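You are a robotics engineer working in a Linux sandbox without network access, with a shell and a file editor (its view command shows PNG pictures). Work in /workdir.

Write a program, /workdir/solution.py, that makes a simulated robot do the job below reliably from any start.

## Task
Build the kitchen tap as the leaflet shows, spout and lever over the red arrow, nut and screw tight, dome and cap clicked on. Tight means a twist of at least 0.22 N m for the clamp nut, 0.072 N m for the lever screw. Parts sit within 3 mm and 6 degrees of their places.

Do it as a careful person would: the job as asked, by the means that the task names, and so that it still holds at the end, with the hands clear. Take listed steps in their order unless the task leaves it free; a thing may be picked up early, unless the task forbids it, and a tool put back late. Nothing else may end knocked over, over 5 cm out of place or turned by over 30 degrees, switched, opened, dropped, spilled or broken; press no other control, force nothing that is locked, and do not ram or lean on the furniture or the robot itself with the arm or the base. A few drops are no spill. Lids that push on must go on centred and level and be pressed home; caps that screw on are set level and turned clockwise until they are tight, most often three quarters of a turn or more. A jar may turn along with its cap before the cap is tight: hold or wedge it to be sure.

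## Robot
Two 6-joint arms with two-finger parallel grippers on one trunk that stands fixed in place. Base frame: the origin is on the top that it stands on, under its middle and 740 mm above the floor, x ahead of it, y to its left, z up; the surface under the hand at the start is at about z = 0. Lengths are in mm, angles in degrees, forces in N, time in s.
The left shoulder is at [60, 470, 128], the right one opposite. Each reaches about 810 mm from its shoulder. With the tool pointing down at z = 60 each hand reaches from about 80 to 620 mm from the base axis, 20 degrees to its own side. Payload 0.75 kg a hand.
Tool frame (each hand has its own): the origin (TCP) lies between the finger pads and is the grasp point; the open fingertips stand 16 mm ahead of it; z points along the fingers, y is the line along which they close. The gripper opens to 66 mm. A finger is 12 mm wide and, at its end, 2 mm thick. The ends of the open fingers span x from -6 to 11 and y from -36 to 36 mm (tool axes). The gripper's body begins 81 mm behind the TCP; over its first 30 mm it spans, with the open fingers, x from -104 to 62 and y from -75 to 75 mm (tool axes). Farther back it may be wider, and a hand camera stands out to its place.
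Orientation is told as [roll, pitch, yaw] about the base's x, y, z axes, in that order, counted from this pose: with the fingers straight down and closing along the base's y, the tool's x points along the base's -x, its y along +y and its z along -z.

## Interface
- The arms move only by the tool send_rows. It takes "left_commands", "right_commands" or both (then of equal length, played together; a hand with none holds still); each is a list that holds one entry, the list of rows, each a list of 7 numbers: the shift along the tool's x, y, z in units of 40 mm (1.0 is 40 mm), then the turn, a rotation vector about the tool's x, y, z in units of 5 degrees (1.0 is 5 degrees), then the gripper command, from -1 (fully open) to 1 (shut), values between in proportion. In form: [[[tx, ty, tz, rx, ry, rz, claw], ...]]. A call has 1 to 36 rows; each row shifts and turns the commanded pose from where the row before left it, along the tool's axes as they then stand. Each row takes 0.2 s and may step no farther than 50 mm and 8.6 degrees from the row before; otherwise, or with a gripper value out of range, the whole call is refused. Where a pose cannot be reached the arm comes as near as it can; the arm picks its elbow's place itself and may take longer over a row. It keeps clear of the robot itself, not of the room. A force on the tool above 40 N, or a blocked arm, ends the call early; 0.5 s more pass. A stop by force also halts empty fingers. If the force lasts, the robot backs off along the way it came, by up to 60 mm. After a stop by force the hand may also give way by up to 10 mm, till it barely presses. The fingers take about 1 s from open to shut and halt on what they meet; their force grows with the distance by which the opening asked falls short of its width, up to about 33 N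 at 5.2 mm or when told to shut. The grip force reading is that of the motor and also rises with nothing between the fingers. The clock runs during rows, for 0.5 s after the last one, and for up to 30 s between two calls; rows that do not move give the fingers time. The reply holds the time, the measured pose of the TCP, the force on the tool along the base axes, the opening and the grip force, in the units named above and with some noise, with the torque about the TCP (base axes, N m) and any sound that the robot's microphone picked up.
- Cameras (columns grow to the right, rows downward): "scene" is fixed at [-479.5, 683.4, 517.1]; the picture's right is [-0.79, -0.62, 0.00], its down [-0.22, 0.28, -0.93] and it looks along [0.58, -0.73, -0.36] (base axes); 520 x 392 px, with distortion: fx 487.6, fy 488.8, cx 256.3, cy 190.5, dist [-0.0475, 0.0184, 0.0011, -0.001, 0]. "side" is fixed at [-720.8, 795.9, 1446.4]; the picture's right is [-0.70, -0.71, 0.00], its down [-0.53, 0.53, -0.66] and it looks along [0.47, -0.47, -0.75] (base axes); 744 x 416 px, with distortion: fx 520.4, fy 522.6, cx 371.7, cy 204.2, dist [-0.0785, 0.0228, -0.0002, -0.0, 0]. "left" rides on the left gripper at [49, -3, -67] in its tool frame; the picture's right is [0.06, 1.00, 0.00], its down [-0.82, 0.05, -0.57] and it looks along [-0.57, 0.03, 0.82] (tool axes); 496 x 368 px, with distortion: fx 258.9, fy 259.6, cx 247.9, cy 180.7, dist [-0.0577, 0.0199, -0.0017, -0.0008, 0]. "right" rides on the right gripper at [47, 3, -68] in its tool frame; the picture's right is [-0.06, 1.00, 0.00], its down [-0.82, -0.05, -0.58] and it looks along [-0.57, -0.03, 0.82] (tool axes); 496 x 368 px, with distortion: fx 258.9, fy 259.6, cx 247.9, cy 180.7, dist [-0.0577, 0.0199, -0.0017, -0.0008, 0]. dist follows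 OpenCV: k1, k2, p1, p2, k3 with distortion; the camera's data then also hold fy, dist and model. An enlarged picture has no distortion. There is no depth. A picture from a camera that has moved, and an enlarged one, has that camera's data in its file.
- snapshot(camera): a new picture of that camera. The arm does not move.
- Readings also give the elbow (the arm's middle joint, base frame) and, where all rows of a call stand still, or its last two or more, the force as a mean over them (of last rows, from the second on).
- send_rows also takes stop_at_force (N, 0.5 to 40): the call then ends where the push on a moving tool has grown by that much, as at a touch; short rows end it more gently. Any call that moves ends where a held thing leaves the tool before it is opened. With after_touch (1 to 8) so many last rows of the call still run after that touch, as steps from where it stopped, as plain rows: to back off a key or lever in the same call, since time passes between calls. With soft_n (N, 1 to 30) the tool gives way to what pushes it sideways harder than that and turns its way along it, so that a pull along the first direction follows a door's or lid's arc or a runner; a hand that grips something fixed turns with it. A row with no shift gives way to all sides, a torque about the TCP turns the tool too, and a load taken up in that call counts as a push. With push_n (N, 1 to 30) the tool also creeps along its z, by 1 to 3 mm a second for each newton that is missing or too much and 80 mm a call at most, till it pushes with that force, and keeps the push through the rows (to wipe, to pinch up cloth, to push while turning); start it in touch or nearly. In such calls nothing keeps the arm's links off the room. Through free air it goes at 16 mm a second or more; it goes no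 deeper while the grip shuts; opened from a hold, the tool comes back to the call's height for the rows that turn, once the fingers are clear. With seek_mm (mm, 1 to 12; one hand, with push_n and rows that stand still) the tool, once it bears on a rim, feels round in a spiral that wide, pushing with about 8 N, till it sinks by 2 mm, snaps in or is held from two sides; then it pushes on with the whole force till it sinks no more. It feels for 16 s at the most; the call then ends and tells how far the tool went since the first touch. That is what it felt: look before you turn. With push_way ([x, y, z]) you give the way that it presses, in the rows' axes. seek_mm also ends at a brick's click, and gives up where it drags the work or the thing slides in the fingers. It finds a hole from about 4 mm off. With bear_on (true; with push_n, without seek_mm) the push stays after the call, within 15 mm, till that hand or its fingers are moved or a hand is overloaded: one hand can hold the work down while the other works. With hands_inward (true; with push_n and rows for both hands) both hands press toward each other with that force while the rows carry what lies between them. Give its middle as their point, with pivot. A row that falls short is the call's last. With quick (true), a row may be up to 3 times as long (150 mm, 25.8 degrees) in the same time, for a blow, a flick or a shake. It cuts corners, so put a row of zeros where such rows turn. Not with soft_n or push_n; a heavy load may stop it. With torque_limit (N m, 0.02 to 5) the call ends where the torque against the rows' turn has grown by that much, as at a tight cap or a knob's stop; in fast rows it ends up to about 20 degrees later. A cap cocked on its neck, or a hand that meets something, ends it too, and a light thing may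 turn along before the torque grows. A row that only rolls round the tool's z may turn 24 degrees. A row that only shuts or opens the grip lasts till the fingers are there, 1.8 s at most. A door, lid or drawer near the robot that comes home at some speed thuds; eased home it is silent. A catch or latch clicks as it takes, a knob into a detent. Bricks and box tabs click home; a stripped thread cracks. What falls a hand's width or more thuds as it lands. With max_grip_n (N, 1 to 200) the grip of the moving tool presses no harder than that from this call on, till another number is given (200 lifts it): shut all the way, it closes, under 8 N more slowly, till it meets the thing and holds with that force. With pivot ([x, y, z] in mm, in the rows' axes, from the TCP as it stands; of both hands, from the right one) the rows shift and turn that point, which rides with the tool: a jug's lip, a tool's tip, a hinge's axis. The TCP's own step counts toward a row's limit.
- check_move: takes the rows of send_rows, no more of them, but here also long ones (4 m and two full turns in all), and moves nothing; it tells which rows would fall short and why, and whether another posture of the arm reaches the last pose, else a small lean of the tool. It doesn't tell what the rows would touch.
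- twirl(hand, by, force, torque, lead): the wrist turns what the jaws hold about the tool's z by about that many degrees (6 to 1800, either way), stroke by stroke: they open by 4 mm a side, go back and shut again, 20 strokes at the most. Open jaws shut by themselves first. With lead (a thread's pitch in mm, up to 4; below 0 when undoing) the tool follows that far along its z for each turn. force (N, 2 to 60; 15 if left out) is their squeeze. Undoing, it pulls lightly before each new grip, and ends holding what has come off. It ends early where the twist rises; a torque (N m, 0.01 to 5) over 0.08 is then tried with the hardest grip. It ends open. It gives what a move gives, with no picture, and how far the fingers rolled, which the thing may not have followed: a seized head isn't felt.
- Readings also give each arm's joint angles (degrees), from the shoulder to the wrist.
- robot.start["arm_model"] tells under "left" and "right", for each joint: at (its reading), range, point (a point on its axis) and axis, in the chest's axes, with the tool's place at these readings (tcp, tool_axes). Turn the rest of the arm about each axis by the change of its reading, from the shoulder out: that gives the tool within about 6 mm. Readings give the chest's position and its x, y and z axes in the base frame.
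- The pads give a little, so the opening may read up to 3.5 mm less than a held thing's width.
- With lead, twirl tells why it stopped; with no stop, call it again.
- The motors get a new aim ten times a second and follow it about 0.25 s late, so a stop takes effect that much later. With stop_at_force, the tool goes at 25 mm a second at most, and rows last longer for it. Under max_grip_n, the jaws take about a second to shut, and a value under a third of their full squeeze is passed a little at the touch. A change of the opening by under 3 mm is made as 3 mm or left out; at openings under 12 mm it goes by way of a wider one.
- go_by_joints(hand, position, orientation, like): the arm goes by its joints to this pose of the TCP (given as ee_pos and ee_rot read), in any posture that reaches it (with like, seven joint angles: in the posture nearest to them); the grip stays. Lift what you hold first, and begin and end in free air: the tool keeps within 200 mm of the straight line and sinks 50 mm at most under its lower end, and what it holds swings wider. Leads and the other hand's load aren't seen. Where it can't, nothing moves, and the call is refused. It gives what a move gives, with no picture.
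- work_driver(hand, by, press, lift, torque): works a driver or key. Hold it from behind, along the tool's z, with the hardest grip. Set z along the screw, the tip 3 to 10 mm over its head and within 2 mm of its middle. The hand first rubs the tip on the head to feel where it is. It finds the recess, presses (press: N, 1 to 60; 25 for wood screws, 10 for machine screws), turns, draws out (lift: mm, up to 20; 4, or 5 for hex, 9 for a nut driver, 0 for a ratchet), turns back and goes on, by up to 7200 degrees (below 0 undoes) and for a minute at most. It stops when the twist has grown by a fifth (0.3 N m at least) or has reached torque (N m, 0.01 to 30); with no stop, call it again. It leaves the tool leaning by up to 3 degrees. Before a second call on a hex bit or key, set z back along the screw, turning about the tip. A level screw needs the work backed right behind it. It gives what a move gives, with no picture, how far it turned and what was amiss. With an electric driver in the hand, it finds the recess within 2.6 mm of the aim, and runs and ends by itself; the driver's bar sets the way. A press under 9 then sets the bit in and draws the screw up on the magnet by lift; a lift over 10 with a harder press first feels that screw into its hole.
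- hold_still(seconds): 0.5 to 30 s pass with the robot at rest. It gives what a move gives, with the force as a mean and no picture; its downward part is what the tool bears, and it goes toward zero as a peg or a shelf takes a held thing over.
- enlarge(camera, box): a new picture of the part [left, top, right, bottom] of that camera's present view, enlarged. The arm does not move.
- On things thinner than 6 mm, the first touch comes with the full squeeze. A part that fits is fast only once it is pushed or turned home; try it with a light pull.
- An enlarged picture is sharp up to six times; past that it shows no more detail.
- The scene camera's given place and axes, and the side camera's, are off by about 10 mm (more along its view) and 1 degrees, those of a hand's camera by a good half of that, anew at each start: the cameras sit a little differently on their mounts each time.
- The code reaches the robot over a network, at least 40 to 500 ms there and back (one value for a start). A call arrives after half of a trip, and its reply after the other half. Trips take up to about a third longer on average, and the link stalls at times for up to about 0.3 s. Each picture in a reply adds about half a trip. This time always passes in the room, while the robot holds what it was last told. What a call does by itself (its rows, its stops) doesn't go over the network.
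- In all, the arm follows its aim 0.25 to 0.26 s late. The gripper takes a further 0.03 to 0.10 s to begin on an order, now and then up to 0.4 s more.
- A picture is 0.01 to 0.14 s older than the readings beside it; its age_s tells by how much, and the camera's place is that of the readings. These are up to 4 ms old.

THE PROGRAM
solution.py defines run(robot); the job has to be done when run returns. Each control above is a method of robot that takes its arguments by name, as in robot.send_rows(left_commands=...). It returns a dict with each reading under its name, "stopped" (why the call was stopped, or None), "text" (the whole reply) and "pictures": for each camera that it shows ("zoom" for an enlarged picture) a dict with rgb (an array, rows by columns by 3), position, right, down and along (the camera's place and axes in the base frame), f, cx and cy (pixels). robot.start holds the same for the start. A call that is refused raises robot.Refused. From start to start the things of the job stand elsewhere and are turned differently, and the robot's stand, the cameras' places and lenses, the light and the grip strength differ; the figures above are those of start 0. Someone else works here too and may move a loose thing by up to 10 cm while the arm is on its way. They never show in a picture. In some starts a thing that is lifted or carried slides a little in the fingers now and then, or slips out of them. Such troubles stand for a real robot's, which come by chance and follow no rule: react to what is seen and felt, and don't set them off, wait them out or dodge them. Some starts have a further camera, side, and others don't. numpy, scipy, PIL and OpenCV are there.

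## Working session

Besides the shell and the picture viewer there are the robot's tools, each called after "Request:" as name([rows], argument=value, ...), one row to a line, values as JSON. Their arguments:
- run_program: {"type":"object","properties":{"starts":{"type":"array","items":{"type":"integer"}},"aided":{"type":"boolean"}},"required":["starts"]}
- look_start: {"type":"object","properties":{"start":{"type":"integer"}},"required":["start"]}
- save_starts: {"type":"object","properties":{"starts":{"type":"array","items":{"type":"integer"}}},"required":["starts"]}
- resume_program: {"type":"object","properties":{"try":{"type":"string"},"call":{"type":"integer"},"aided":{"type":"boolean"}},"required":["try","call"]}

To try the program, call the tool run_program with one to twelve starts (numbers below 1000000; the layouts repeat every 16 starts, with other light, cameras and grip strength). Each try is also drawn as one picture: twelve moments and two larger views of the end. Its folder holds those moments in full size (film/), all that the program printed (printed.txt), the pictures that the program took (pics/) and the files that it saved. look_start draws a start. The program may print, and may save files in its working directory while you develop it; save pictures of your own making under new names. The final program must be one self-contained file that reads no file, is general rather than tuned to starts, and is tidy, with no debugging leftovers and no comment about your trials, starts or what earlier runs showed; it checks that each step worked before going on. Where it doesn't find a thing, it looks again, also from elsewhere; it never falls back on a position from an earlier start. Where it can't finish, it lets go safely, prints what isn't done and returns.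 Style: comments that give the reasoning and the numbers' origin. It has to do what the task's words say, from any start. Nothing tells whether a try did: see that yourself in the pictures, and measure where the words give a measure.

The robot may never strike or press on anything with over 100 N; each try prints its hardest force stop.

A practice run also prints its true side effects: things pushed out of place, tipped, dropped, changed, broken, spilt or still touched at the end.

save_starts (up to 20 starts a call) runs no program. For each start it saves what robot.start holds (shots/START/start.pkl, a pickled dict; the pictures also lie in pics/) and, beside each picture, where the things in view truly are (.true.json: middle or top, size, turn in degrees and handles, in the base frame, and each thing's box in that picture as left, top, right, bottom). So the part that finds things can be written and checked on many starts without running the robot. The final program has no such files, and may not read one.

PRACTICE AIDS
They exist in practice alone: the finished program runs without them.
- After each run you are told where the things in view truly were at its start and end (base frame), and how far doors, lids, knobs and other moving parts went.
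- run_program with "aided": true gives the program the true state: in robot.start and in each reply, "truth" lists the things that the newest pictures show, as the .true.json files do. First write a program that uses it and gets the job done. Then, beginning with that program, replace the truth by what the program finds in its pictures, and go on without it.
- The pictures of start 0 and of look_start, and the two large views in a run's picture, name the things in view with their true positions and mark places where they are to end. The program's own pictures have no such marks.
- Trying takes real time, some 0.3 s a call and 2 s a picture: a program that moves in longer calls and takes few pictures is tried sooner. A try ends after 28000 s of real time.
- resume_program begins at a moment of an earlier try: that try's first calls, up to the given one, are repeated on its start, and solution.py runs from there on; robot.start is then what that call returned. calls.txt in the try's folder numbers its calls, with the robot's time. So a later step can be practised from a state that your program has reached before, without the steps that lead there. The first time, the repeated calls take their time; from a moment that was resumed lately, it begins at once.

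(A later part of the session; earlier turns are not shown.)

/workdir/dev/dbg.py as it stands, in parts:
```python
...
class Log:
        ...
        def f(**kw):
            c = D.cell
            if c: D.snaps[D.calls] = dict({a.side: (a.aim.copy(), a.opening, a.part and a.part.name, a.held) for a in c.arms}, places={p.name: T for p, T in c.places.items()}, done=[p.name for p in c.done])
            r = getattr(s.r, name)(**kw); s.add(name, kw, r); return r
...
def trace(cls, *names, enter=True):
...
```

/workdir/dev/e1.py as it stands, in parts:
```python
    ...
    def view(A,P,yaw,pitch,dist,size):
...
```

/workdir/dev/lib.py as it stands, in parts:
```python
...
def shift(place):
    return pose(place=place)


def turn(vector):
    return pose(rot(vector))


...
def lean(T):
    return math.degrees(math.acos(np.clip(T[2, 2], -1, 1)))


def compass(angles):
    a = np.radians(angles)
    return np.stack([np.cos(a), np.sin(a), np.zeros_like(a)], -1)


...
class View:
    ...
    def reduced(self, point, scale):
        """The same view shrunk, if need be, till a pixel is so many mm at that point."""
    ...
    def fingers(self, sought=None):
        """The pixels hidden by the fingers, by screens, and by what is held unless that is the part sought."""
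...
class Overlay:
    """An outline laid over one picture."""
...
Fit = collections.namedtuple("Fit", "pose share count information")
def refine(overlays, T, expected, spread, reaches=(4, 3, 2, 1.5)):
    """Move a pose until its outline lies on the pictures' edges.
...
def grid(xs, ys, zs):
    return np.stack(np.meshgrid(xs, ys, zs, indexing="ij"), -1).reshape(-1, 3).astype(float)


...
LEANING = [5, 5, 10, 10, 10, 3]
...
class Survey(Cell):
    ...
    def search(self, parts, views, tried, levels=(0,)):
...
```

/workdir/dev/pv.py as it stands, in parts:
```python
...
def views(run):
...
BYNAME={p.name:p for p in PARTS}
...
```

```bash
cd /workdir && ls && ls src && wc -l src/*.py && cat build.py
```

```text
build.py
dev
mont.py
pics
runs
shots
solution.py
src
start0
v
00_head.py
10_geometry.py
20_chain.py
30_arm.py
40_vision.py
45_shapes.py
46_parts.py
50_calib.py
60_room.py
70_cell.py
72_bench.py
75_survey.py
80_handling.py
90_job.py
    25 src/00_head.py
    89 src/10_geometry.py
    65 src/20_chain.py
   281 src/30_arm.py
   228 src/40_vision.py
    66 src/45_shapes.py
   221 src/46_parts.py
   118 src/50_calib.py
   100 src/60_room.py
   154 src/70_cell.py
   148 src/72_bench.py
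   335 src/75_survey.py
   287 src/80_handling.py
   409 src/90_job.py
  2526 total
import sys,glob
src=''.join(open(f).read() for f in sorted(glob.glob('/workdir/src/*.py')))
open('/workdir/dev/lib.py','w').write(src)
open('/workdir/solution.py','w').write(src+''.join('\n'+open('/workdir/dev/'+f).read() for f in sys.argv[1:]))
```

```bash
cd /workdir && grep -n "def fit_askew" -A60 src/75_survey.py; cat dev/t47.py
```

```text
140:def fit_askew(views, part, top):
141-    """The pose of a part that has dropped onto the tap and hangs there, by all of these pictures together."""
142-    def overlays(scale):
143-        return [Overlay(v, v.camera, part.outline, v.fingers()) for v in (view.reduced(top[:3, 3], scale) for view in views)]
144-
145-    coarse, fine, moves, starts = overlays(1.0), overlays(0.5), grid(*[np.arange(-12, 12.1, 1.2)] * 3), []
146-    for tilt, way in itertools.product(range(7, 43, 7), range(0, 360, 15)):
147-        T = top @ turn(compass(way) * tilt)
148-        votes = sum(overlay.votes(T, moves) for overlay in coarse)
149-        starts.append((votes.max(), shift(moves[votes.argmax()]) @ T))
150-    return max((refine(fine, T, T, LEANING) for _, T in sorted(starts, key=lambda start: -start[0])[:8]), key=worth)
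151-
152-
153-def best_of(view, fits):
154-    """The part whose fit is best, and that fit. Parts are taken to lean only if none fits well as it is."""
155-    if max(fit.share for _, fit in fits) < 0.7:
156-        leaning = [(part, fit_leaning(view, part, fit.pose)) for part, fit in fits if lean(fit.pose) < 45]
157-        fits = fits + [(part, fit) for part, fit in leaning if fit.share > 0.7]
158-    return max(fits, key=lambda item: item[1].share * (item[1].count > 20))
159-
160-
161-def identify(view, place, parts, lost=None):
162-    """Which of these parts lies at a place, and how, or None. The rings are much alike, so the best match counts."""
163-    def fit_as(part, rests):
164-        long = part in (SPOUT, LEVER) or 45 < lean(rests[0]) < 135
165-        yaws = range(0, 360, 5) if long else range(0, part.period or 1, 10)
166-        poses = [over(place, part, shift(place) @ rest) for rest in rests]
167-        return fit_lying(view, part, [guess for T in poses for guess in swung(part, T, yaws)])
168-
169-    ways = {part: [part.rests] + [[fall] for fall in part.falls if part is lost] for part in parts}
170-    part, fit = best_of(view, [(part, max((fit_as(part, rests) for rests in ways[part]), key=worth)) for part in parts])
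171-    least = 0.62 if part is not CAP else 0.78 if place[2] > GAP_TOP else 0.68  # the slab's dark spots look like the cap
172-    return (part, fit.pose) if fit.share > least and fit.count > 20 else None
173-
174-
175-def extent(part):
176-    """How far round its mark a picture has to reach to tell what the part is and how it is turned."""
177-    return {SPOUT: 130, LEVER: 90, SCREW: 22}.get(part, 42)
178-
179-
180-class Survey(Cell):
181-    """Finds the parts: pictures from high up give leads, and a closer look settles each."""
182-
183-    def __init__(self, robot):
184-        super().__init__(robot)
185-        self.bench_top = None  # where on the bench a part can lie
186-        self.first_seen = {}
187-
188-    @property
189-    def fitter(self):
190-        """Only the nearer arm reaches the top of the tap with its fingers upright."""
191-        return self.nearest(self.stand[:3, 3])[0]
192-
193-    def on_tap(self, part):
194-        """Whether a part sits straight on the tap, at its seat or on its way there."""
195-        if part not in self.places:
196-            return False
197-        off = inv(self.home(part)) @ self.places[part]
198-        return math.hypot(*off[:2, 3]) < 5 and abs(off[2, 3]) < 35 and lean(off) < 9
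199-
200-    def forget(self, part):
from pv import *
import re,time
for run in sorted(glob.glob('runs/076_*')):
    S,vs=views(run); seen=collections.Counter()
    for l in open(run+'/trace.txt',errors='ignore'):
        m=re.search(r'ASKEW (\[.*?\]) ([a-z ]+) Fit(.*) true (.*)',l)
        if not m: continue
        seen[m[2]]+=1
        if seen[m[2]]>2: continue
        p=BYNAME[m[2]]; t=time.time(); f=fit_askew([vs[i] for i in eval(m[1])],p,S['stand']@shift(Z*(p.entry-5)))
        print(run[9:],m[1],p.name,np.round((f.pose-S['stand'])[:3,3],1),f'l{lean(f.pose):.0f} s{f.share:.2f} n{f.count}','old',m[3][-18:],m[4],f'{time.time()-t:.0f}s',flush=True)
```

```bash
cd /workdir && cat src/90_job.py
```

```text
# ---------------------------------------------------------------- building the tap

# Tightening: the torque that the task asks, the grip for running the thread down, which slips before
# it can strip it, the thread's pitch, and the fingertips' height over the part's origin.
Thread = collections.namedtuple("Thread", "torque squeeze pitch tips")
THREADS = {NUT: Thread(0.22, 12, 1.5, 5), SCREW: Thread(0.072, 25, 0.8, 0.8)}
WRIST_FRICTION = 0.025  # what the wrist reads while it turns freely
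SURE_SHARE = 0.57  # where a part is missing, the tap's own edges still match up to half of its outline
PUSH_HOME = 31  # push fits take up to 25 N, and friction adds to the reading
# Where the fingertips press a part down: how far apart they are, and the height of its top face there.
SHOULDERS = {BASE_RING: (48, 10), SPOUT: (46, 48), SLIP_RING: (46, 5), CARTRIDGE: (17, 48), DOME: (36, 24),
             LEVER: (16, 18), CAP: (0, 10.5)}
# Where the fingertips go to swing a part: just under the middle of the spout's tube, and of the lever's bar.
HANDLES = {SPOUT: (120, 0, 52), LEVER: (62, 0, 7)}


class Job(Handling):
    """Puts the parts on in order, and checks each before the next."""

    def __init__(self, robot):
        super().__init__(robot)
        self.done, self.twists, self.faults, self.setbacks = [], {}, [], []
        self.corrections = collections.Counter()
        self.trouble = None  # the failure that has yet to be recovered from

    def need(self, part):
        lost = part in self.last_seen and part not in self.places
        if lost and math.dist(self.last_seen[part][:2], self.stand[:2, 3]) < 50:
            self.seek_on_tap(part)
        if not self.locate(part):
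            raise Trouble(f"the {part.name} is nowhere to be seen")

    def clear_away(self, part):
        self.need(part)
        self.bring(part)

    def in_the_way(self, part):
        """Whether the tap, once built as far as this part, would keep both hands from it."""
        later = self.room(part, before(part))
        return part in self.places and not any(self.grips(arm, part, self.places[part], later, False) for arm in self.arms)

    def fetch(self, part):
        if self.failures in (4, 7):  # after so many, the place where it lies may be to blame
            self.clear_away(part)
        for _ in range(5):
            self.need(part)
            grip = self.fitting_grip(part, self.places[part], self.room(part))
            if grip is not None:
                return self.take(self.fitter, part, grip)
            self.bring(part)
        raise Trouble(f"the {part.name} cannot be taken in the way that it has to go on")

    def put_on(self, part):
        arm, top, foot = self.fitter, level_with_top(part), Z * part.corners[:, 2].min()

        def lower(height, step, force):
            arm.sink(at(height), apply(arm.held, foot), step, force)
            if arm.width < part.span / 2:
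                raise Trouble(f"the {part.name} came out of the fingers")
            return (arm.tool @ arm.held)[2, 3] - height

        def at(height):
            return shift(aside + Z * (height - part.seat)) @ goals[0] @ inv(arm.held)

        # Stopped on a rim, a part is 5 mm short, less what the pads give. The screw would keel over if let go there.
        pace, short = (0.9, 1.9) if part is SCREW else (1.5, 3)
        least = 0.62 if part is SCREW and self.failures < 3 else 0.5  # a screw that leans by 10 degrees matches less
        for miss in (0, 0, 0.8, -0.8, 0, 1.5, -1.5):  # a single camera is least sure of distance
            aside, goals = np.zeros(3), self.ways_home(part, arm.held)
            if not goals:
                raise Trouble(f"the {part.name} cannot go on as it is held")
            self.hover(arm, at(top - 10), 24)
            match = self.check_hold(arm)
            arm.settle(at(top + 9), apply(arm.held, foot), across=1.0, tries=5)
            if max(match, self.check_hold(arm)) < least:
                raise Trouble(f"the {part.name} sits askew in the fingers")
            sight = unit(apply(arm.tool @ arm.held, foot) - (arm.tool @ arm.mount)[:3, 3])
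            aside = miss * unit(sight * [1, 1, 0]) + self.hole_offset(part)
            arm.heard = ""
            if top > part.entry + 10:
                lower(part.entry + 7, 4, TOUCH)
            if lower(part.entry - 5, pace, TOUCH) < short or part is CAP:
                break
            height = (arm.tool @ arm.held)[2, 3]
            if part is SCREW and height > part.entry + 1:
                # Its tip is on the lever now, which tells where on the line of sight it is.
                farther = np.clip((top - 0.8 - height) / min(sight[2], -0.3), -2, 2)
                arm.held = inv(arm.tool) @ shift(sight * farther) @ arm.tool @ arm.held
            arm.relax()
            arm.lift(top + 10 - height)
        else:
            raise Trouble(f"the {part.name} does not find its way on")
        force = PUSH_HOME if part is CARTRIDGE else TOUCH + 2
        lower(part.seat + 5, 2 if part is SCREW else 5, force)
        lower(part.seat - 2, 2, force)
        if part in (DOME, CAP):
            arm.press(apply(arm.held, foot), PUSH_HOME)
        self.let_go(arm, 20 if part in THREADS else 45)

    def hole_offset(self, part):
        """Where the stem's hole is, by the lever, in one picture with the screw.

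        The loose lever droops, so the stem is under the middle of its socket, 1 mm behind its hole.
        """
        if part is not SCREW:
            return np.zeros(3)
        view = self.fitter.look(self.home(SCREW)[:3, 3], 22)
        fit = fit_part(view, LEVER, [self.places[LEVER]], 3, [2, 2, 1, 1.5, 1.5, 1])
        offset = (apply(fit.pose, Z * 6) - self.stand[:3, 3]) * [1, 1, 0]
        return offset.clip(-2, 2) * (fit.share > 0.6)

    def straddle(self, part, T):
        """Bring the open fingers down round a part on the tap, unless they are there already.

        They must stay off the part's seat: drawn down on it by the thread, they rub and feign a twist.
        """
        arm, middle = self.fitter, TIP * Z

        def near(across, upright):
            move, twist = arm.miss(T, middle)
            return math.hypot(*move[:2]) < across and abs(move[2]) < upright and np.linalg.norm(twist) < 3

        arm.opening = self.opening_for(part)
        for attempt in range(4):
            if attempt or not near(4, 8):
                if apply(arm.tool, middle)[2] < T[2, 3]:
                    arm.lift(12)
                self.hover(arm, T, max(16, LEVER.entry + 24 - T[2, 3]))
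                arm.settle(shift(Z * 16) @ T, middle, across=1.0, tries=6)
                arm.sink(shift(Z * 6) @ T, middle, 3, TOUCH)
            arm.poise(T, middle)
            if near(1.8, 2.5):
                return
        raise Trouble(f"the fingers do not get round the {part.name}")

    def tighten(self, part):
        """Turn the nut or the screw in strokes of the wrist. Returns the twist that it bore in the end."""
        arm, thread = self.fitter, THREADS[part]
        flats, proud = heading(self.places[part]), self.places[part][2, 3] - part.seat
        starts = [shift(apply(self.home(part), Z * thread.tips)) @ attitude(flats + yaw) @ shift((-OFF_AXIS, 0, -TIP[2]))
                  for yaw in range(0, 360, part.period or 5)]
        start = max((T for T in starts if arm.solve(T, 6) is not None), key=lambda T: arm.solve(T)[5], default=None)
        if start is None:
            raise Trouble(f"the {part.name} is out of reach")
        stiff, pulls, missed = False, [], 0
        for _ in range(40):  # the screw needs eight strokes of 300 degrees, and then a few pulls
            self.straddle(part, shift(Z * (max(0, proud - 1.5) - 0.7 * stiff)) @ start)  # a full stroke sinks 0.7 mm
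            wound = arm.aim[5]
            arm.grip(0, max_grip_n=200 if stiff else thread.squeeze)
            too_high = apply(arm.tool, TIP * Z)[2] > part.seat + max(0, proud) + thread.tips + 1.5
            missed = missed + 1 if too_high or abs(arm.width - part.span) > 3.5 else 0
            if missed > 4:
                raise Trouble(f"the {part.name} is not between the fingers")
            if stiff and not missed:
                twist = self.pull_tight(thread.torque)
                stiff = twist > 0.75 * thread.torque
                pulls += [twist] * bool(stiff)
            elif not missed:
                stopped = arm.roll(wound + 140, 15, torque_limit=0.8 * thread.torque)
                proud -= thread.pitch * (wound - arm.q[5]) / 360
                stiff = bool(stopped) or arm.twist > thread.torque or proud < -1.5
                pulls = pulls if wound - arm.q[5] < 120 else []  # if it ran on that far, it had only seemed tight
            lost = arm.width < part.span - 3.5
            arm.grip(self.opening_for(part), max_grip_n=200)
            if lost:  # fingers that snap off the head can turn it back a little
                self.setbacks.append(f"the fingers slid off the {part.name}")
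                pulls = pulls[:2]
                arm.lift(15)
            # The less the twist is over what is asked, the more pulls it takes to be sure of it.
            elif len(pulls) > 1 and max(pulls[1:]) > (1.65 - 0.1 * len(pulls)) * thread.torque:
                arm.lift(45)
                return max(pulls[1:])
            arm.roll(arm.aim[5] - wound)
        raise Trouble(f"the {part.name} turns but does not get tight")

    def pull_tight(self, torque):
        """Turn on in small steps. Returns the twist reached, or 0 if the thread still runs freely.

        On the screw the fingers slip, and bite best as the head's corners pass, so this goes on for 60 degrees.
        """
        arm, felt, best = self.fitter, [], 0
        began = arm.tool[:3, 3]
        while len(felt) < 40 and best <= 1.45 * torque and np.linalg.norm(arm.tool[:3, 3] - began) < 3:
            arm.roll(1.5)
            felt.append(arm.twist - WRIST_FRICTION)
            best = max(best, np.mean(felt[-5:]) - 0.04 / math.sqrt(len(felt[-5:])))  # less twice the noise
            if len(felt) > 15 and best < 0.4 * torque:
                return 0
        return best

    def feel_screw(self):
        """The screw's pose on the tap or None, by a touch on its head; in pictures its mirror image misleads."""
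        arm, head = self.fitter, SCREW.corners[:, 2].max()
        grip = shift(Z * head) @ DOWN @ shift(-TIP)
        arm.opening = 0
        for goal in self.ways_home(SCREW, inv(grip))[:1]:
            self.hover(arm, goal @ grip, 24)
            arm.settle(shift(Z * 12) @ goal @ grip, across=1.0, tries=6)
            proud = arm.sink(shift(-4 * Z) @ goal @ grip, TIP, 1.0, TOUCH + 1) - 3.2  # the pads give 0.8 mm
            arm.relax()
            arm.lift(30)
            if proud > -2:
                return shift(Z * proud) @ self.home(SCREW)
        return None

    def tamp(self, part):
        """Press a part home with the fingertips on its top."""
        arm, (arm.opening, height) = self.fitter, SHOULDERS[part]
        for yaw in part.yaws:
            grip = shift(Z * height) @ attitude(yaw) @ shift(-TIP)
            for goal in self.ways_home(part, inv(grip))[:1]:
                above = max(level_with_top(part) - height, self.places[part][2, 3]) - part.seat
                above += 28 if part is CARTRIDGE else 10  # clear of its stem
                self.hover(arm, goal @ grip, above + 10)
                arm.settle(shift(Z * above) @ goal @ grip, across=0.8, tries=6)
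                arm.sink(shift(-2 * Z) @ goal @ grip, TIP, 2.5, 2 * TOUCH)
                arm.press(TIP, PUSH_HOME + 3)
                arm.relax()
                return arm.lift(above + 30)
        raise Trouble(f"the {part.name} is out of reach")

    def align(self, part, angle):
        """Turn a part on the tap clockwise by a few degrees."""
        arm, T = self.fitter, self.places[part]
        grips = self.grips(arm, part, T, self.room(part, at_tap=True), True)
        if not grips:
            raise Trouble(f"the {part.name} is out of reach")
        arm.opening = self.opening_for(part)
        self.hover(arm, T @ grips[0], HOVER)
        self.close_on(arm, part, grips[0])
        goal = arm.q[5] - angle
        for _ in range(4):
            arm.roll(np.clip(arm.q[5] - goal, -4, 4))
            if abs(arm.q[5] - goal) < 0.4 or abs(arm.twist) > 0.3:
                break
        self.let_go(arm)

    def find_straight(self, part, least=SURE_SHARE):
        """The pose of a part that sits straight on the tap, or None. Its height shows best from the side."""
        if part is SCREW:
            return self.feel_screw()
        arm, home = self.fitter, self.home(part)
        arm.opening = FULL_OPENING
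        for q in itertools.islice(self.clear_viewpoints(arm, home[:3, 3], (200,), (-25,)), 0, 9, 4):
            self.travel(arm, q)
            fit = fit_on_tap(arm.look(apply(home, part.corners), 12), part, home)
            if fit.share > least and fit.pose[2, 3] > part.seat - 3:  # any lower, it is the part beneath
                return same_way(part, fit.pose, home)
        return None

    def find_askew(self, part):
        """The pose of a part that hangs on the tap's top, or None."""
        if part is SCREW:  # it is too small to tell from the tap's own edges
            return None
        arm, top = self.fitter, self.stand @ shift(Z * (part.entry - 5))
        arm.opening = FULL_OPENING
        views = [arm.look(apply(top, part.mark / 2 + Z * 5), 45) for _ in self.tour(arm, top[:3, 3], (200,), (-10, 5), 3)]
        if views and (fit := fit_askew(views, part, top)).share > SURE_SHARE and fit.pose[2, 3] > part.seat - 3:
            return fit.pose
        return None

    def seek_on_tap(self, part):
        """A part that was lost over the tap may have caught on its top, or have fallen into place."""
        self.places[part] = self.home(part)  # so that the arm keeps clear of it meanwhile
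        for find in (self.find_askew, self.find_straight):
            if (T := find(part)) is not None:
                self.places[part] = T
                return
        self.forget(part)

    def measure(self, part):
        """How a part stands off its home. As it is known to be on the tap, a poorer match will do."""
        if (T := self.find_straight(part, 0.4)) is None:
            self.lose(part, "is not on the tap")
        self.places[part] = T
        return inv(self.home(part)) @ T

    def bearing(self, part):
        """How far the spout or the lever points off the arrow. From the side, a finger would hide the spout."""
        if part is LEVER:
            return heading(self.measure(LEVER))
        home = self.home(SPOUT)
        for slant in (0, -12, 12):
            if arm := self.face(apply(home, HANDLES[SPOUT]), (240, 290), [PLUMB + slant]):
                off = swivel(arm.look(apply(home, HANDLES[SPOUT]), 95), home)
                if off is not None:
                    self.places[SPOUT] = home @ turn(Z * off)
                    return off
        raise Trouble("the spout does not show over the arrow")

    def point(self, part):
        """Swing the spout or the lever over the arrow, by shutting the fingers gently round it there."""
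        arm = self.fitter
        straight = 1.4 if part is SPOUT else 3  # that keeps its middle within 2 mm; the task allows 3 mm and 6 degrees
        for attempt in range(8):
            off = self.bearing(part)
            if abs(off) < min(straight + attempt / 2, 5):
                return
            T = self.home(part) @ turn(Z * (off - np.clip(off, -8, 8)))  # the open fingers span 10 each way
            room, grip = self.room(part), shift(HANDLES[part]) @ DOWN @ shift(-TIP)
            ways = [(room.gap(arm, q, FULL_OPENING), yaw) for yaw in (0, 180)
                    if (q := arm.solve(T @ grip @ turn(Z * yaw), 6)) is not None]
            if not ways or max(ways)[0] < 2:
                break
            arm.opening, T = FULL_OPENING, T @ grip @ turn(Z * max(ways)[1])
            self.hover(arm, T, HOVER)
            arm.settle(shift(Z * 26) @ T, across=1.0, tries=6)
            if arm.sink(T, TIP, 4, TOUCH) < 3:
                arm.grip(0, rest=10, max_grip_n=10)
                drawn = arm.miss(T)[0] @ T[:3, 1]  # a stiff part draws the soft arm aside instead
                arm.poise(arm.tool @ shift(Y * drawn), TIP)
            arm.relax()
            arm.grip(FULL_OPENING, max_grip_n=200)
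            arm.lift(HOVER)
        raise Trouble(f"the {part.name} does not stay over the arrow")

    def install(self, part):
        """Put a part on, unless it is there, and work on it till it is seen to be home."""
        arm = self.fitter
        self.need(part)
        if not self.on_tap(part):
            self.fetch(part)
            self.put_on(part)
        elif part in THREADS:
            self.measure(part)
        if part in THREADS:
            self.twists[part] = self.tighten(part)
        for attempt in range(5):
            off = self.measure(part)
            if off[2, 3] < 1.5 and (arm.clicked or part not in (DOME, CAP) or attempt > 1):  # the task allows 3 mm
                return
            self.corrections[part] += 1
            if part in THREADS or self.corrections[part] > 8:  # what still does not go is not forced
                break
            if part in (CARTRIDGE, LEVER) and abs(heading(off)) > 3 and attempt % 2 == 0:  # its key or square binds
                self.align(part, heading(off))
            else:
                self.tamp(part)
        raise Trouble(f"the {part.name} does not go home")

    def recover(self):
        """After trouble: empty hands go up and open; what is still held goes back on the bench."""
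        for arm in self.arms:
            if arm.part and not arm.holding:
                part, arm.part = arm.part, None
                self.last_seen[part] = (arm.tool @ arm.held)[:3, 3]
            if arm is self.busy and arm.tool[2, 3] < 220:
                arm.relax()
                if not arm.part:
                    arm.grip(arm.width + 10, max_grip_n=200)
                arm.lift(50)
            if arm.part:
                self.put_aside(arm)

    def persist(self, step, *arguments, tries=10):
        """Take a step till it works out, setting the hands right after each failure."""
        for self.failures in range(tries):
            try:
                if self.trouble:
                    self.recover()
                    self.trouble = None
                return step(*arguments)
            except Trouble as trouble:
                self.trouble = trouble
                self.setbacks.append(str(trouble))
        raise self.trouble

    def try_to(self, step, *arguments, tries):
        """Like persist, but a failure is only noted for the report."""
        try:
            self.persist(step, *arguments, tries=tries)
        except (Trouble, self.robot.Refused) as trouble:
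            self.faults.append(str(trouble))

    def build(self):
        self.persist(self.get_bearings, tries=2)
        self.persist(self.survey, tries=3)
        self.persist(self.calibrate, self.other(self.fitter), (190, 230), (0, 15, 30), 3)
        self.persist(self.calibrate, self.fitter, (170, 200), (-30, -12, 6, 24), 6)
        for part in filter(self.in_the_way, PARTS):
            with contextlib.suppress(Trouble):  # it gets another chance when its turn comes
                self.persist(self.clear_away, part, tries=6)
        for part in PARTS:
            self.persist(self.install, part)
            self.done.append(part)
            if part is SPOUT:
                with contextlib.suppress(Trouble):  # it swivels, and is checked again at the end
                    self.persist(self.point, SPOUT, tries=2)
        for part in HANDLES:  # tightening may have dragged them round
            self.try_to(self.point, part, tries=2)

    def stand_back(self):
        for arm in self.arms:
            self.park(arm)


def run(robot):
    job = Job(robot)
    job.try_to(job.build, tries=1)
    job.try_to(job.stand_back, tries=4)
    faults = job.faults + [f"the {part.name} is not fitted" for part in PARTS if part not in job.done]
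    faults += [f"the {part.name} bore only {twist:.3f} N m before the fingers slipped"
               for part, twist in job.twists.items() if twist < THREADS[part].torque]
    borne = " and ".join(f"the {part.name} bore {twist:.3f} N m" for part, twist in job.twists.items())
    if setbacks := collections.Counter(job.setbacks + [knock for arm in job.arms for knock in arm.knocks]):
        print("On the way: " + "; ".join(f"{setback} ({count}x)" for setback, count in setbacks.items()))
    print("Not done: " + "; ".join(faults) if faults else f"The tap is built; {borne}.")
```

```bash
cd /workdir && cat src/80_handling.py
```

```text
# ---------------------------------------------------------------- taking parts and putting them down

HOVER = 45  # from this far above its grip, the hand's camera sees a part whole, above the fingers
SLIDES = (40, 70, 100)  # lengths that free a part from the slab: a ring straight out, a small part past its end
OFF_AXIS = 1.0  # what gets turned is held this near the wrist's axis, just inside the fingertips' edge
HELD = np.array([4, 4, 4, 2, 2, 2])  # how far a part may settle in the fingers: degrees, then mm


def grip_on(part, yaw, pitch):
    """The tool's pose in the part's frame."""
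    aside, waist = OFF_AXIS if part in (NUT, SCREW) else TIP[0], part.waist
    if abs(pitch) > 30 and part is not SCREW:  # the corner of a slanted fingertip reaches farther
        waist += 3 if abs(pitch) < 120 else -3
    return shift(Z * waist) @ attitude(yaw, pitch) @ shift((-aside, 0, part.bite - TIP[2]))


def turns_for(part, T, to_fit):
    """How the fingers may be turned about the axis of a part that lies at T, and slant against it.

    To stand a part up, the hand leans one way as it takes it, and the other way as it puts it down.
    """
    if part is SCREW:
        pitches = (-42, -47) if to_fit else np.array([0, 12, -12, 24, -24, 36, -36]) - lean(T)
        turns = list(itertools.product(part.yaws, pitches))
        return turns + [(yaw + 180, -pitch) for yaw, pitch in turns if not to_fit]
    if part.toppled(T):
        turns = [(yaw, side * (lean(T) - slant)) for yaw in part.yaws for side in (1, -1) for slant in range(-10, 60, 5)]
        return [(yaw, pitch) for yaw, pitch in turns if not to_fit and abs((T @ attitude(yaw))[2, 1]) < 0.2
                and (part is not LEVER or attitude(yaw, pitch)[0, 2] > 0)]  # it is tipped over the end of its bar
    pitches = (0, 12, -12, 24, -24) if not to_fit else (0, 10, -10) if part is SPOUT else (0,)
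    return list(itertools.product(part.yaws, pitches))


def grips_for(part, T, to_fit):
    if part is LEVER and 45 < lean(T) < 135 and not to_fit:  # on its side, only the hub's two faces are free
        over_hub = shift(apply(T, Z * 9) + Z * 8)
        return [inv(T) @ over_hub @ attitude(heading(T) + yaw) @ shift(-TIP) for yaw in (0, 180)]
    return [grip_on(part, yaw, pitch) for yaw, pitch in turns_for(part, T, to_fit)]


def rakes_for(part, T, way, hooked):
    """Poses from which the shut fingers slide a part at T that way: with their tips in its bore, or behind it."""
    skin, bore = apply(T, part.skin), part.pieces[-1]
    middle, radius = skin.mean(0) * [1, 1, 0], np.linalg.norm(bore.corners[0])
    if hooked and not (bore.hole and radius > 10 and lean(T) < 20):
        return
    behind = middle + way * (((skin - middle) @ way).min() - 7)
    tips = apply(T, Z * (bore.high - 5)) + way * (radius - 6) if hooked else behind
    for slant, pitch, yaw in itertools.product((0, 15, 30) if hooked else (0, -15), (0, 24, -24, 36, -36), (90, -90)):
        corner = Z * 5 * math.sin(math.radians(abs(pitch)))  # the tips are 10 mm wide
        yield shift(tips + corner) @ turn(cross(Z, way) * slant) @ attitude(swing(Z, X, way) + yaw, pitch) @ shift(-TIP)


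def slant_of(held):
    return lean(DOWN @ held)


def held_sideways(part, held):
    return slant_of(held) > 33 and part is not SCREW


class Handling(Survey):
    """Chooses grips, and takes parts and puts them down."""

    def __init__(self, robot):
        super().__init__(robot)
        self.failures, self.dice = 0, np.random.default_rng(0)

    def ranked(self, options):
        """Options by their cost, which counts for less after each failure, so that others get their turn."""
        costs = [cost + self.dice.uniform(0, 4 * max(0, self.failures - 1)) for cost, _ in options]
        return [options[k][1] for k in np.argsort(costs, kind="stable")]

    def opening_for(self, part):
        return min(FULL_OPENING, part.span + 16)

    def grips(self, arm, part, T, room, to_fit):
        """The ways in which an arm can take a part lying at T, the roomiest first."""
        options = []
        for grip in grips_for(part, T, to_fit):
            path = [arm.solve(shift(Z * rise) @ T @ grip, spare=5) for rise in (0, 20, HOVER)]
            if all(q is not None and abs(q[3]) < 80 for q in path):
                gap = min(room.gap(arm, q, self.opening_for(part), bench=False) for q in path)
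                if gap > 1:
                    slant = 4 * slant_of(grip) if to_fit or part.toppled(T) else lean(T @ grip @ DOWN)
                    awkward = slant / 4 + 30 * abs((T @ grip)[2, 1]) + max(0, 40 - path[-1][2]) / 4
                    gap = min(gap, 14, arm.chain.off_foot(path[0]))
                    options.append((awkward + effort(arm.q, path[-1]) / 2 - gap, grip))
        return self.ranked(options)

    def ways_to(self, arm, part, held, T, rise, period, room):
        """Poses like T, but for turns that don't matter, to which the arm can lower a part that it holds so."""
        options = []
        for yaw in range(0, 360, period or 15):
            goal = shift(T[:3, 3]) @ turn(Z * yaw) @ pose(T[:3, :3])
            path = [arm.solve(shift(Z * height) @ goal @ inv(held), spare=6) for height in (0, rise)]
            if all(q is not None and abs(q[3]) < 80 for q in path):
                load = load_of(part, held) if T[2, 3] < SLAB_TOP else None
                gap = min(room.gap(arm, q, self.opening_for(part), load, bench=False) for q in path)
                if gap > 6:
                    awkward = abs(path[0][5]) / 30 + abs(path[0][3]) / 15 + max(0, 45 - path[-1][2]) / 4
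                    options.append((awkward - min(gap, 20), goal))
        return self.ranked(options)

    def ways_home(self, part, held):
        rise = level_with_top(part) + 10 - part.seat
        return self.ways_to(self.fitter, part, held, self.home(part), rise, part.period, self.room(part, at_tap=True))

    def fitting_grip(self, part, T, room):
        """A grip by which the part can go straight from T onto the tap, or None."""
        grips = self.grips(self.fitter, part, T, room, True)[:8]
        return next((grip for grip in grips if self.ways_home(part, inv(grip))), None)

    def free_spots(self, arm, room, later):
        """Bare places on the bench that this arm shares with the fitting one, the roomiest first."""
        spots = grid(np.arange(90, 560, 10), np.arange(-400, 400, 10), 0)
        far = np.max([np.linalg.norm((spots - a.chain.shoulder)[:, :2], axis=1) for a in (arm, self.fitter)], 0)
        spots, far = spots[(far > 200) & (far < 570)], far[(far > 200) & (far < 570)]
        worth = sum(r.distance(spots + Z * 10, 60) + r.distance(spots + Z * 130, 110) / 2 for r in (room, later))
        worth -= far.clip(480) / 3 + np.linalg.norm(spots - self.stand[:3, 3], axis=1) / 20
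        while len(spots):
            best = spots[worth.argmax()]
            yield best
            apart = np.linalg.norm(spots - best, axis=1) > 35
            spots, worth = spots[apart], worth[apart]

    def staging_place(self, arm, part, held):
        """Where an arm that holds the part so can leave it for the fitting arm, or None."""
        room, later = self.room(part), self.room(part, before(part))
        for spot in itertools.islice(self.free_spots(arm, room, later), 12):
            goals = self.ways_to(arm, part, held, shift(spot) @ part.rests[0], HOVER, 0, room)
            for goal in goals[:1 if len(part.yaws) > 6 else None]:
                if self.fitting_grip(part, goal, later) is not None:
                    return goal
        return None

    def any_place(self, arm, part):
        """Where a part can be put down at all: as it should lie, or as near to that as the hand can lean."""
        room, rest, axis = self.room(), part.rests[0], X if arm.by_faces else Y
        hangings = sorted((pose((DOWN @ turn(axis * angle) @ arm.held)[:3, :3]) for angle in range(-68, 69, 4)),
                          key=lambda T: abs(lean(T) - lean(rest)))
        for T in [rest] + [shift(-Z * apply(T, part.corners)[:, 2].min()) @ T for T in hangings]:
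            for spot in itertools.islice(self.free_spots(arm, room, room), 25):
                for goal in self.ways_to(arm, part, arm.held, shift(spot) @ T, HOVER, 0, room):
                    return goal
        raise Trouble(f"there is no place to put the {part.name} down")

    def put_aside(self, arm):
        goal = self.staging_place(arm, arm.part, arm.held)
        self.set_down(arm, self.any_place(arm, arm.part) if goal is None else goal)

    def bring(self, part):
        """Move a part to where the fitting arm can take it in the way that it has to go on."""
        T, room = self.places[part], self.room(part)
        ways = [(arm, grip) for arm in self.nearest(T[:3, 3]) for grip in self.grips(arm, part, T, room, False)[:8]]
        if not ways:
            return self.rake_out(part)
        staged = (way for way in ways if self.staging_place(way[0], part, inv(way[1])) is not None)
        arm, grip = next(staged, min(ways, key=lambda way: slant_of(way[1])))
        self.take(arm, part, grip)
        self.put_aside(arm)

    def under_slab(self, points):
        return GAP.holds(apply(inv(self.stand), points)).any()

    def ways_out(self, part, room):
        """Level moves that slide a part into the open without its meeting anything, the best first."""
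        body, options = load_of(part, self.places[part]), []
        for move in np.vstack([far * compass(np.arange(0, 360, 15)) for far in SLIDES]):
            gaps = np.array([room.distance(body + move * share, 30).min() for share in np.linspace(0, 1, 15)])
            if gaps.min() > min(gaps[0] - 1.5, 4) and not self.under_slab(body + move):
                reach = min(math.dist(body.mean(0) + move, arm.chain.shoulder) for arm in self.arms)
                options.append((max(0, reach - 520) / 4 + np.linalg.norm(move) / 20 - gaps[7:].mean(), move))
        return self.ranked(options)

    def can_slide(self, arm, T, move, opening, room):
        """Whether the hand has room to come down to T, slide along and rise again."""
        path = (arm.solve(shift(step) @ T, 5) for step in (Z, Z * 20, Z * HOVER, move / 2, move, move + Z * HOVER))
        return all(q is not None and abs(q[3]) < 80 and room.gap(arm, q, opening, bench=False) > 1 for q in path)

    def rake_out(self, part):
        """Where the fingers cannot get round a part, slide it out with their shut tips."""
        room = self.room(part)
        for hooked, move in itertools.product((True, False), self.ways_out(part, room)):
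            for T in rakes_for(part, self.places[part], unit(move), hooked):
                for arm in (arm for arm in self.nearest(T[:3, 3]) if self.can_slide(arm, T, move, 0, room)):
                    self.forget(part)  # it has to be seen afresh, however far it comes along
                    arm.opening = 0
                    self.hover(arm, T, HOVER)
                    arm.settle(shift(Z * 14) @ T, across=0.8)
                    arm.sink(T, TIP, 2, TOUCH)
                    arm.slide(move)
                    return arm.lift(HOVER)
        self.lose(part, "lies where neither hand can take it")

    def close_on(self, arm, part, grip):
        """Come down round a part from above it and shut the fingers."""
        T = self.places[part]
        over_waist = part.span / 2 if lean(T) > 45 else min(part.corners[:, 2].max(), 48) - part.waist
        arm.settle(shift(Z * (over_waist + 8)) @ T @ grip, across=1.0)
        left = arm.sink(shift(Z * 0.5) @ T @ grip, TIP, 5, TOUCH)
        if left > part.bite:
            raise Trouble(f"the fingers do not get down round the {part.name}")
        arm.grip(0, max_grip_n=200)
        held = inv(arm.tool) @ self.places.pop(part)
        arm.part, arm.held, arm.slipped = part, shift(-Y * apply(held, Z * part.waist)[1]) @ held, False
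        if not arm.holding:
            raise Trouble(f"the {part.name} is not between the fingers")

    def take(self, arm, part, grip):
        arm.opening = self.opening_for(part)
        self.travel(arm, arm.solve(shift(Z * HOVER) @ self.places[part] @ grip))
        self.relook(arm, part)
        T, way_out = self.places[part], None
        if self.under_slab(apply(T, part.skin)):  # lifted from there, it would be stripped from the fingers
            room = self.room(part)
            moves = (move for move in self.ways_out(part, room) if self.can_slide(arm, T @ grip, move, part.span, room))
            way_out = next(moves, None)
        self.close_on(arm, part, grip)
        if way_out is not None:
            arm.slide(way_out)
        arm.lift(35)
        self.check_hold(arm)

    def check_hold(self, arm):
        """Measure how the part sits in the fingers; it may have slid or swung. Returns how well that showed, or 0."""
        part, T = arm.part, arm.tool @ arm.held
        if not arm.holding:
            raise Trouble(f"the {part.name} is not in the fingers")
        if held_sideways(part, arm.held):  # chrome shows few edges from the side
            return 0
        view = arm.look(apply(T, part.corners), 8)
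        fit = fit_part(view, part, [T], 6, HELD / (2.5 if part is SCREW else 1))
        if fit.share < 0.7 and part is not SCREW:  # a screw looks the same when it swings towards the camera
            pivot = arm.tool @ shift(apply(arm.held, Z * part.waist))
            guesses = [pivot @ turn(Y * angle) @ inv(pivot) @ T for angle in range(-40, 41, 8)]
            moved = fit_part(view, part, guesses, 12, HELD)
            fit = moved if moved.share > 0.6 and worth(moved) > 1.4 * worth(fit) else fit
        if fit.share <= 0.5 or fit.count <= 25:
            return 0
        was, now = (apply(P, Z * part.waist) - view.camera[:3, 3] for P in (T, fit.pose))
        back = (unit(now) * np.linalg.norm(was) - now) * (part is SCREW)  # too small to show its distance
        arm.held = inv(arm.tool) @ shift(back) @ same_way(part, fit.pose, T)
        return fit.share

    def let_go(self, arm, rise=45):
        part = arm.part
        self.places[part], arm.part = arm.tool @ arm.held, None
        arm.relax()
        arm.grip(self.opening_for(part), max_grip_n=200)
        arm.lift(rise)

    def roll_over(self, arm):
        """Tip a part that stands on its rim over onto its foot, letting it pivot between the fingertips."""
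        part, T = arm.part, arm.tool @ arm.held
        axis, pads = unit(cross(T[:3, 2], Z)), TIP - Z * part.bite / 2
        rim = T[:3, 3] + cross(T[:3, 2], axis) * part.span / 2
        start = apply(arm.tool, pads)
        arm.grip(0, max_grip_n=4)
        for angle in np.arange(0, lean(T) - 20, 5):
            goal = rim + rot(axis * angle) @ (start - rim) - Z * 3
            arm.nudge((goal - apply(arm.tool, pads)).clip(-4, 4), point=pads)

    def set_down(self, arm, goal):
        part = arm.part
        self.hover(arm, goal @ inv(arm.held), 35)
        doubt = 5 if self.check_hold(arm) else 20
        arm.settle(shift(Z * doubt) @ goal @ inv(arm.held), arm.held[:3, 3], across=3)
        if arm.sink(shift(-Z) @ goal @ inv(arm.held), arm.held[:3, 3], 2, TOUCH - 1) > doubt + 3:
            self.clutter = np.vstack([self.clutter, goal[:3, 3]])  # something has been put there
            raise Trouble(f"the {part.name} does not get down to the bench")
        if part is DOME and lean(goal) > 45:  # top-heavy, it would fall back
            self.roll_over(arm)
        self.let_go(arm)
        self.places[part] = shift((self.places[part] - goal)[:3, 3] * [1, 1, 0]) @ goal
        if held_sideways(part, arm.held) or abs(lean(goal) - lean(part.rests[0])) > 10:
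            self.forget(part)  # it has yet to be seen how it settled

    def hover(self, arm, T, rise):
        """Go to above a pose, with the shoulder so far back that it need only come forward from there."""
        high, low = arm.solve(shift(Z * rise) @ T, 0), arm.solve(T, 0)
        if high is None or low is None:
            raise Trouble(f"the {arm.side} arm cannot get there")
        high[1] = min(high[1], low[1])
        self.travel(arm, high)
```

```bash
cd /workdir && export OMP_NUM_THREADS=1 && cat > dev/t50.py <<'EOF'
from pv import *
import re,time
def wide(views, part, top):
    def overlays(scale):
        return [Overlay(v, v.camera, part.outline, v.fingers()) for v in (view.reduced(top[:3, 3], scale) for view in views)]
    coarse, fine, moves, starts = overlays(1.0), overlays(0.5), grid(*[np.arange(-16.8, 17, 1.2)] * 3), []
    for tilt, way in itertools.product(range(7, 57, 7), range(0, 360, 15)):
        T = top @ turn(compass(way) * tilt)
        votes = sum(overlay.votes(T, moves) for overlay in coarse)
        starts.append((votes.max(), shift(moves[votes.argmax()]) @ T))
    return max((refine(fine, T, T, LEANING) for _, T in sorted(starts, key=lambda start: -start[0])[:8]), key=worth)
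for run in sorted(glob.glob(sys.argv[1])):
    S,vs=views(run); seen=collections.Counter()
    for l in open(run+'/trace.txt',errors='ignore'):
        m=re.search(r'ASKEW (\[.*?\]) ([a-z ]+) Fit(.*) true (.*)',l)
        if not m: continue
        seen[m[2]]+=1
        if seen[m[2]]>2: continue
        p=BYNAME[m[2]]; t=time.time(); f=wide([vs[i] for i in eval(m[1])],p,S['stand']@shift(Z*(p.entry-5)))
        print(run[9:],m[1],p.name,np.round((f.pose-S['stand'])[:3,3],1),f'l{lean(f.pose):.0f} s{f.share:.2f} n{f.count}','old',m[3][-18:],m[4][:90],f'{time.time()-t:.0f}s',flush=True)
EOF
(PYTHONPATH=dev timeout 550 python3 dev/t50.py 'runs/078_*' > /tmp/a.txt 2>&1 &) ; PYTHONPATH=dev timeout 550 python3 dev/t50.py 'runs/077_*' > /tmp/b.txt 2>&1; sleep 5; cat /tmp/a.txt /tmp/b.txt
```

```text
Traceback (most recent call last):
  File "/workdir/dev/t50.py", line 1, in <module>
    from pv import *
  File "/workdir/dev/pv.py", line 2, in <module>
    from ol import *
  File "/workdir/dev/ol.py", line 4, in <module>
    import lib
  File "/workdir/dev/lib.py", line 21, in <module>
    import cv2
ModuleNotFoundError: No module named 'cv2'
Traceback (most recent call last):
  File "/workdir/dev/t50.py", line 1, in <module>
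    from pv import *
  File "/workdir/dev/pv.py", line 2, in <module>
    from ol import *
  File "/workdir/dev/ol.py", line 4, in <module>
    import lib
  File "/workdir/dev/lib.py", line 21, in <module>
    import cv2
ModuleNotFoundError: No module named 'cv2'
```

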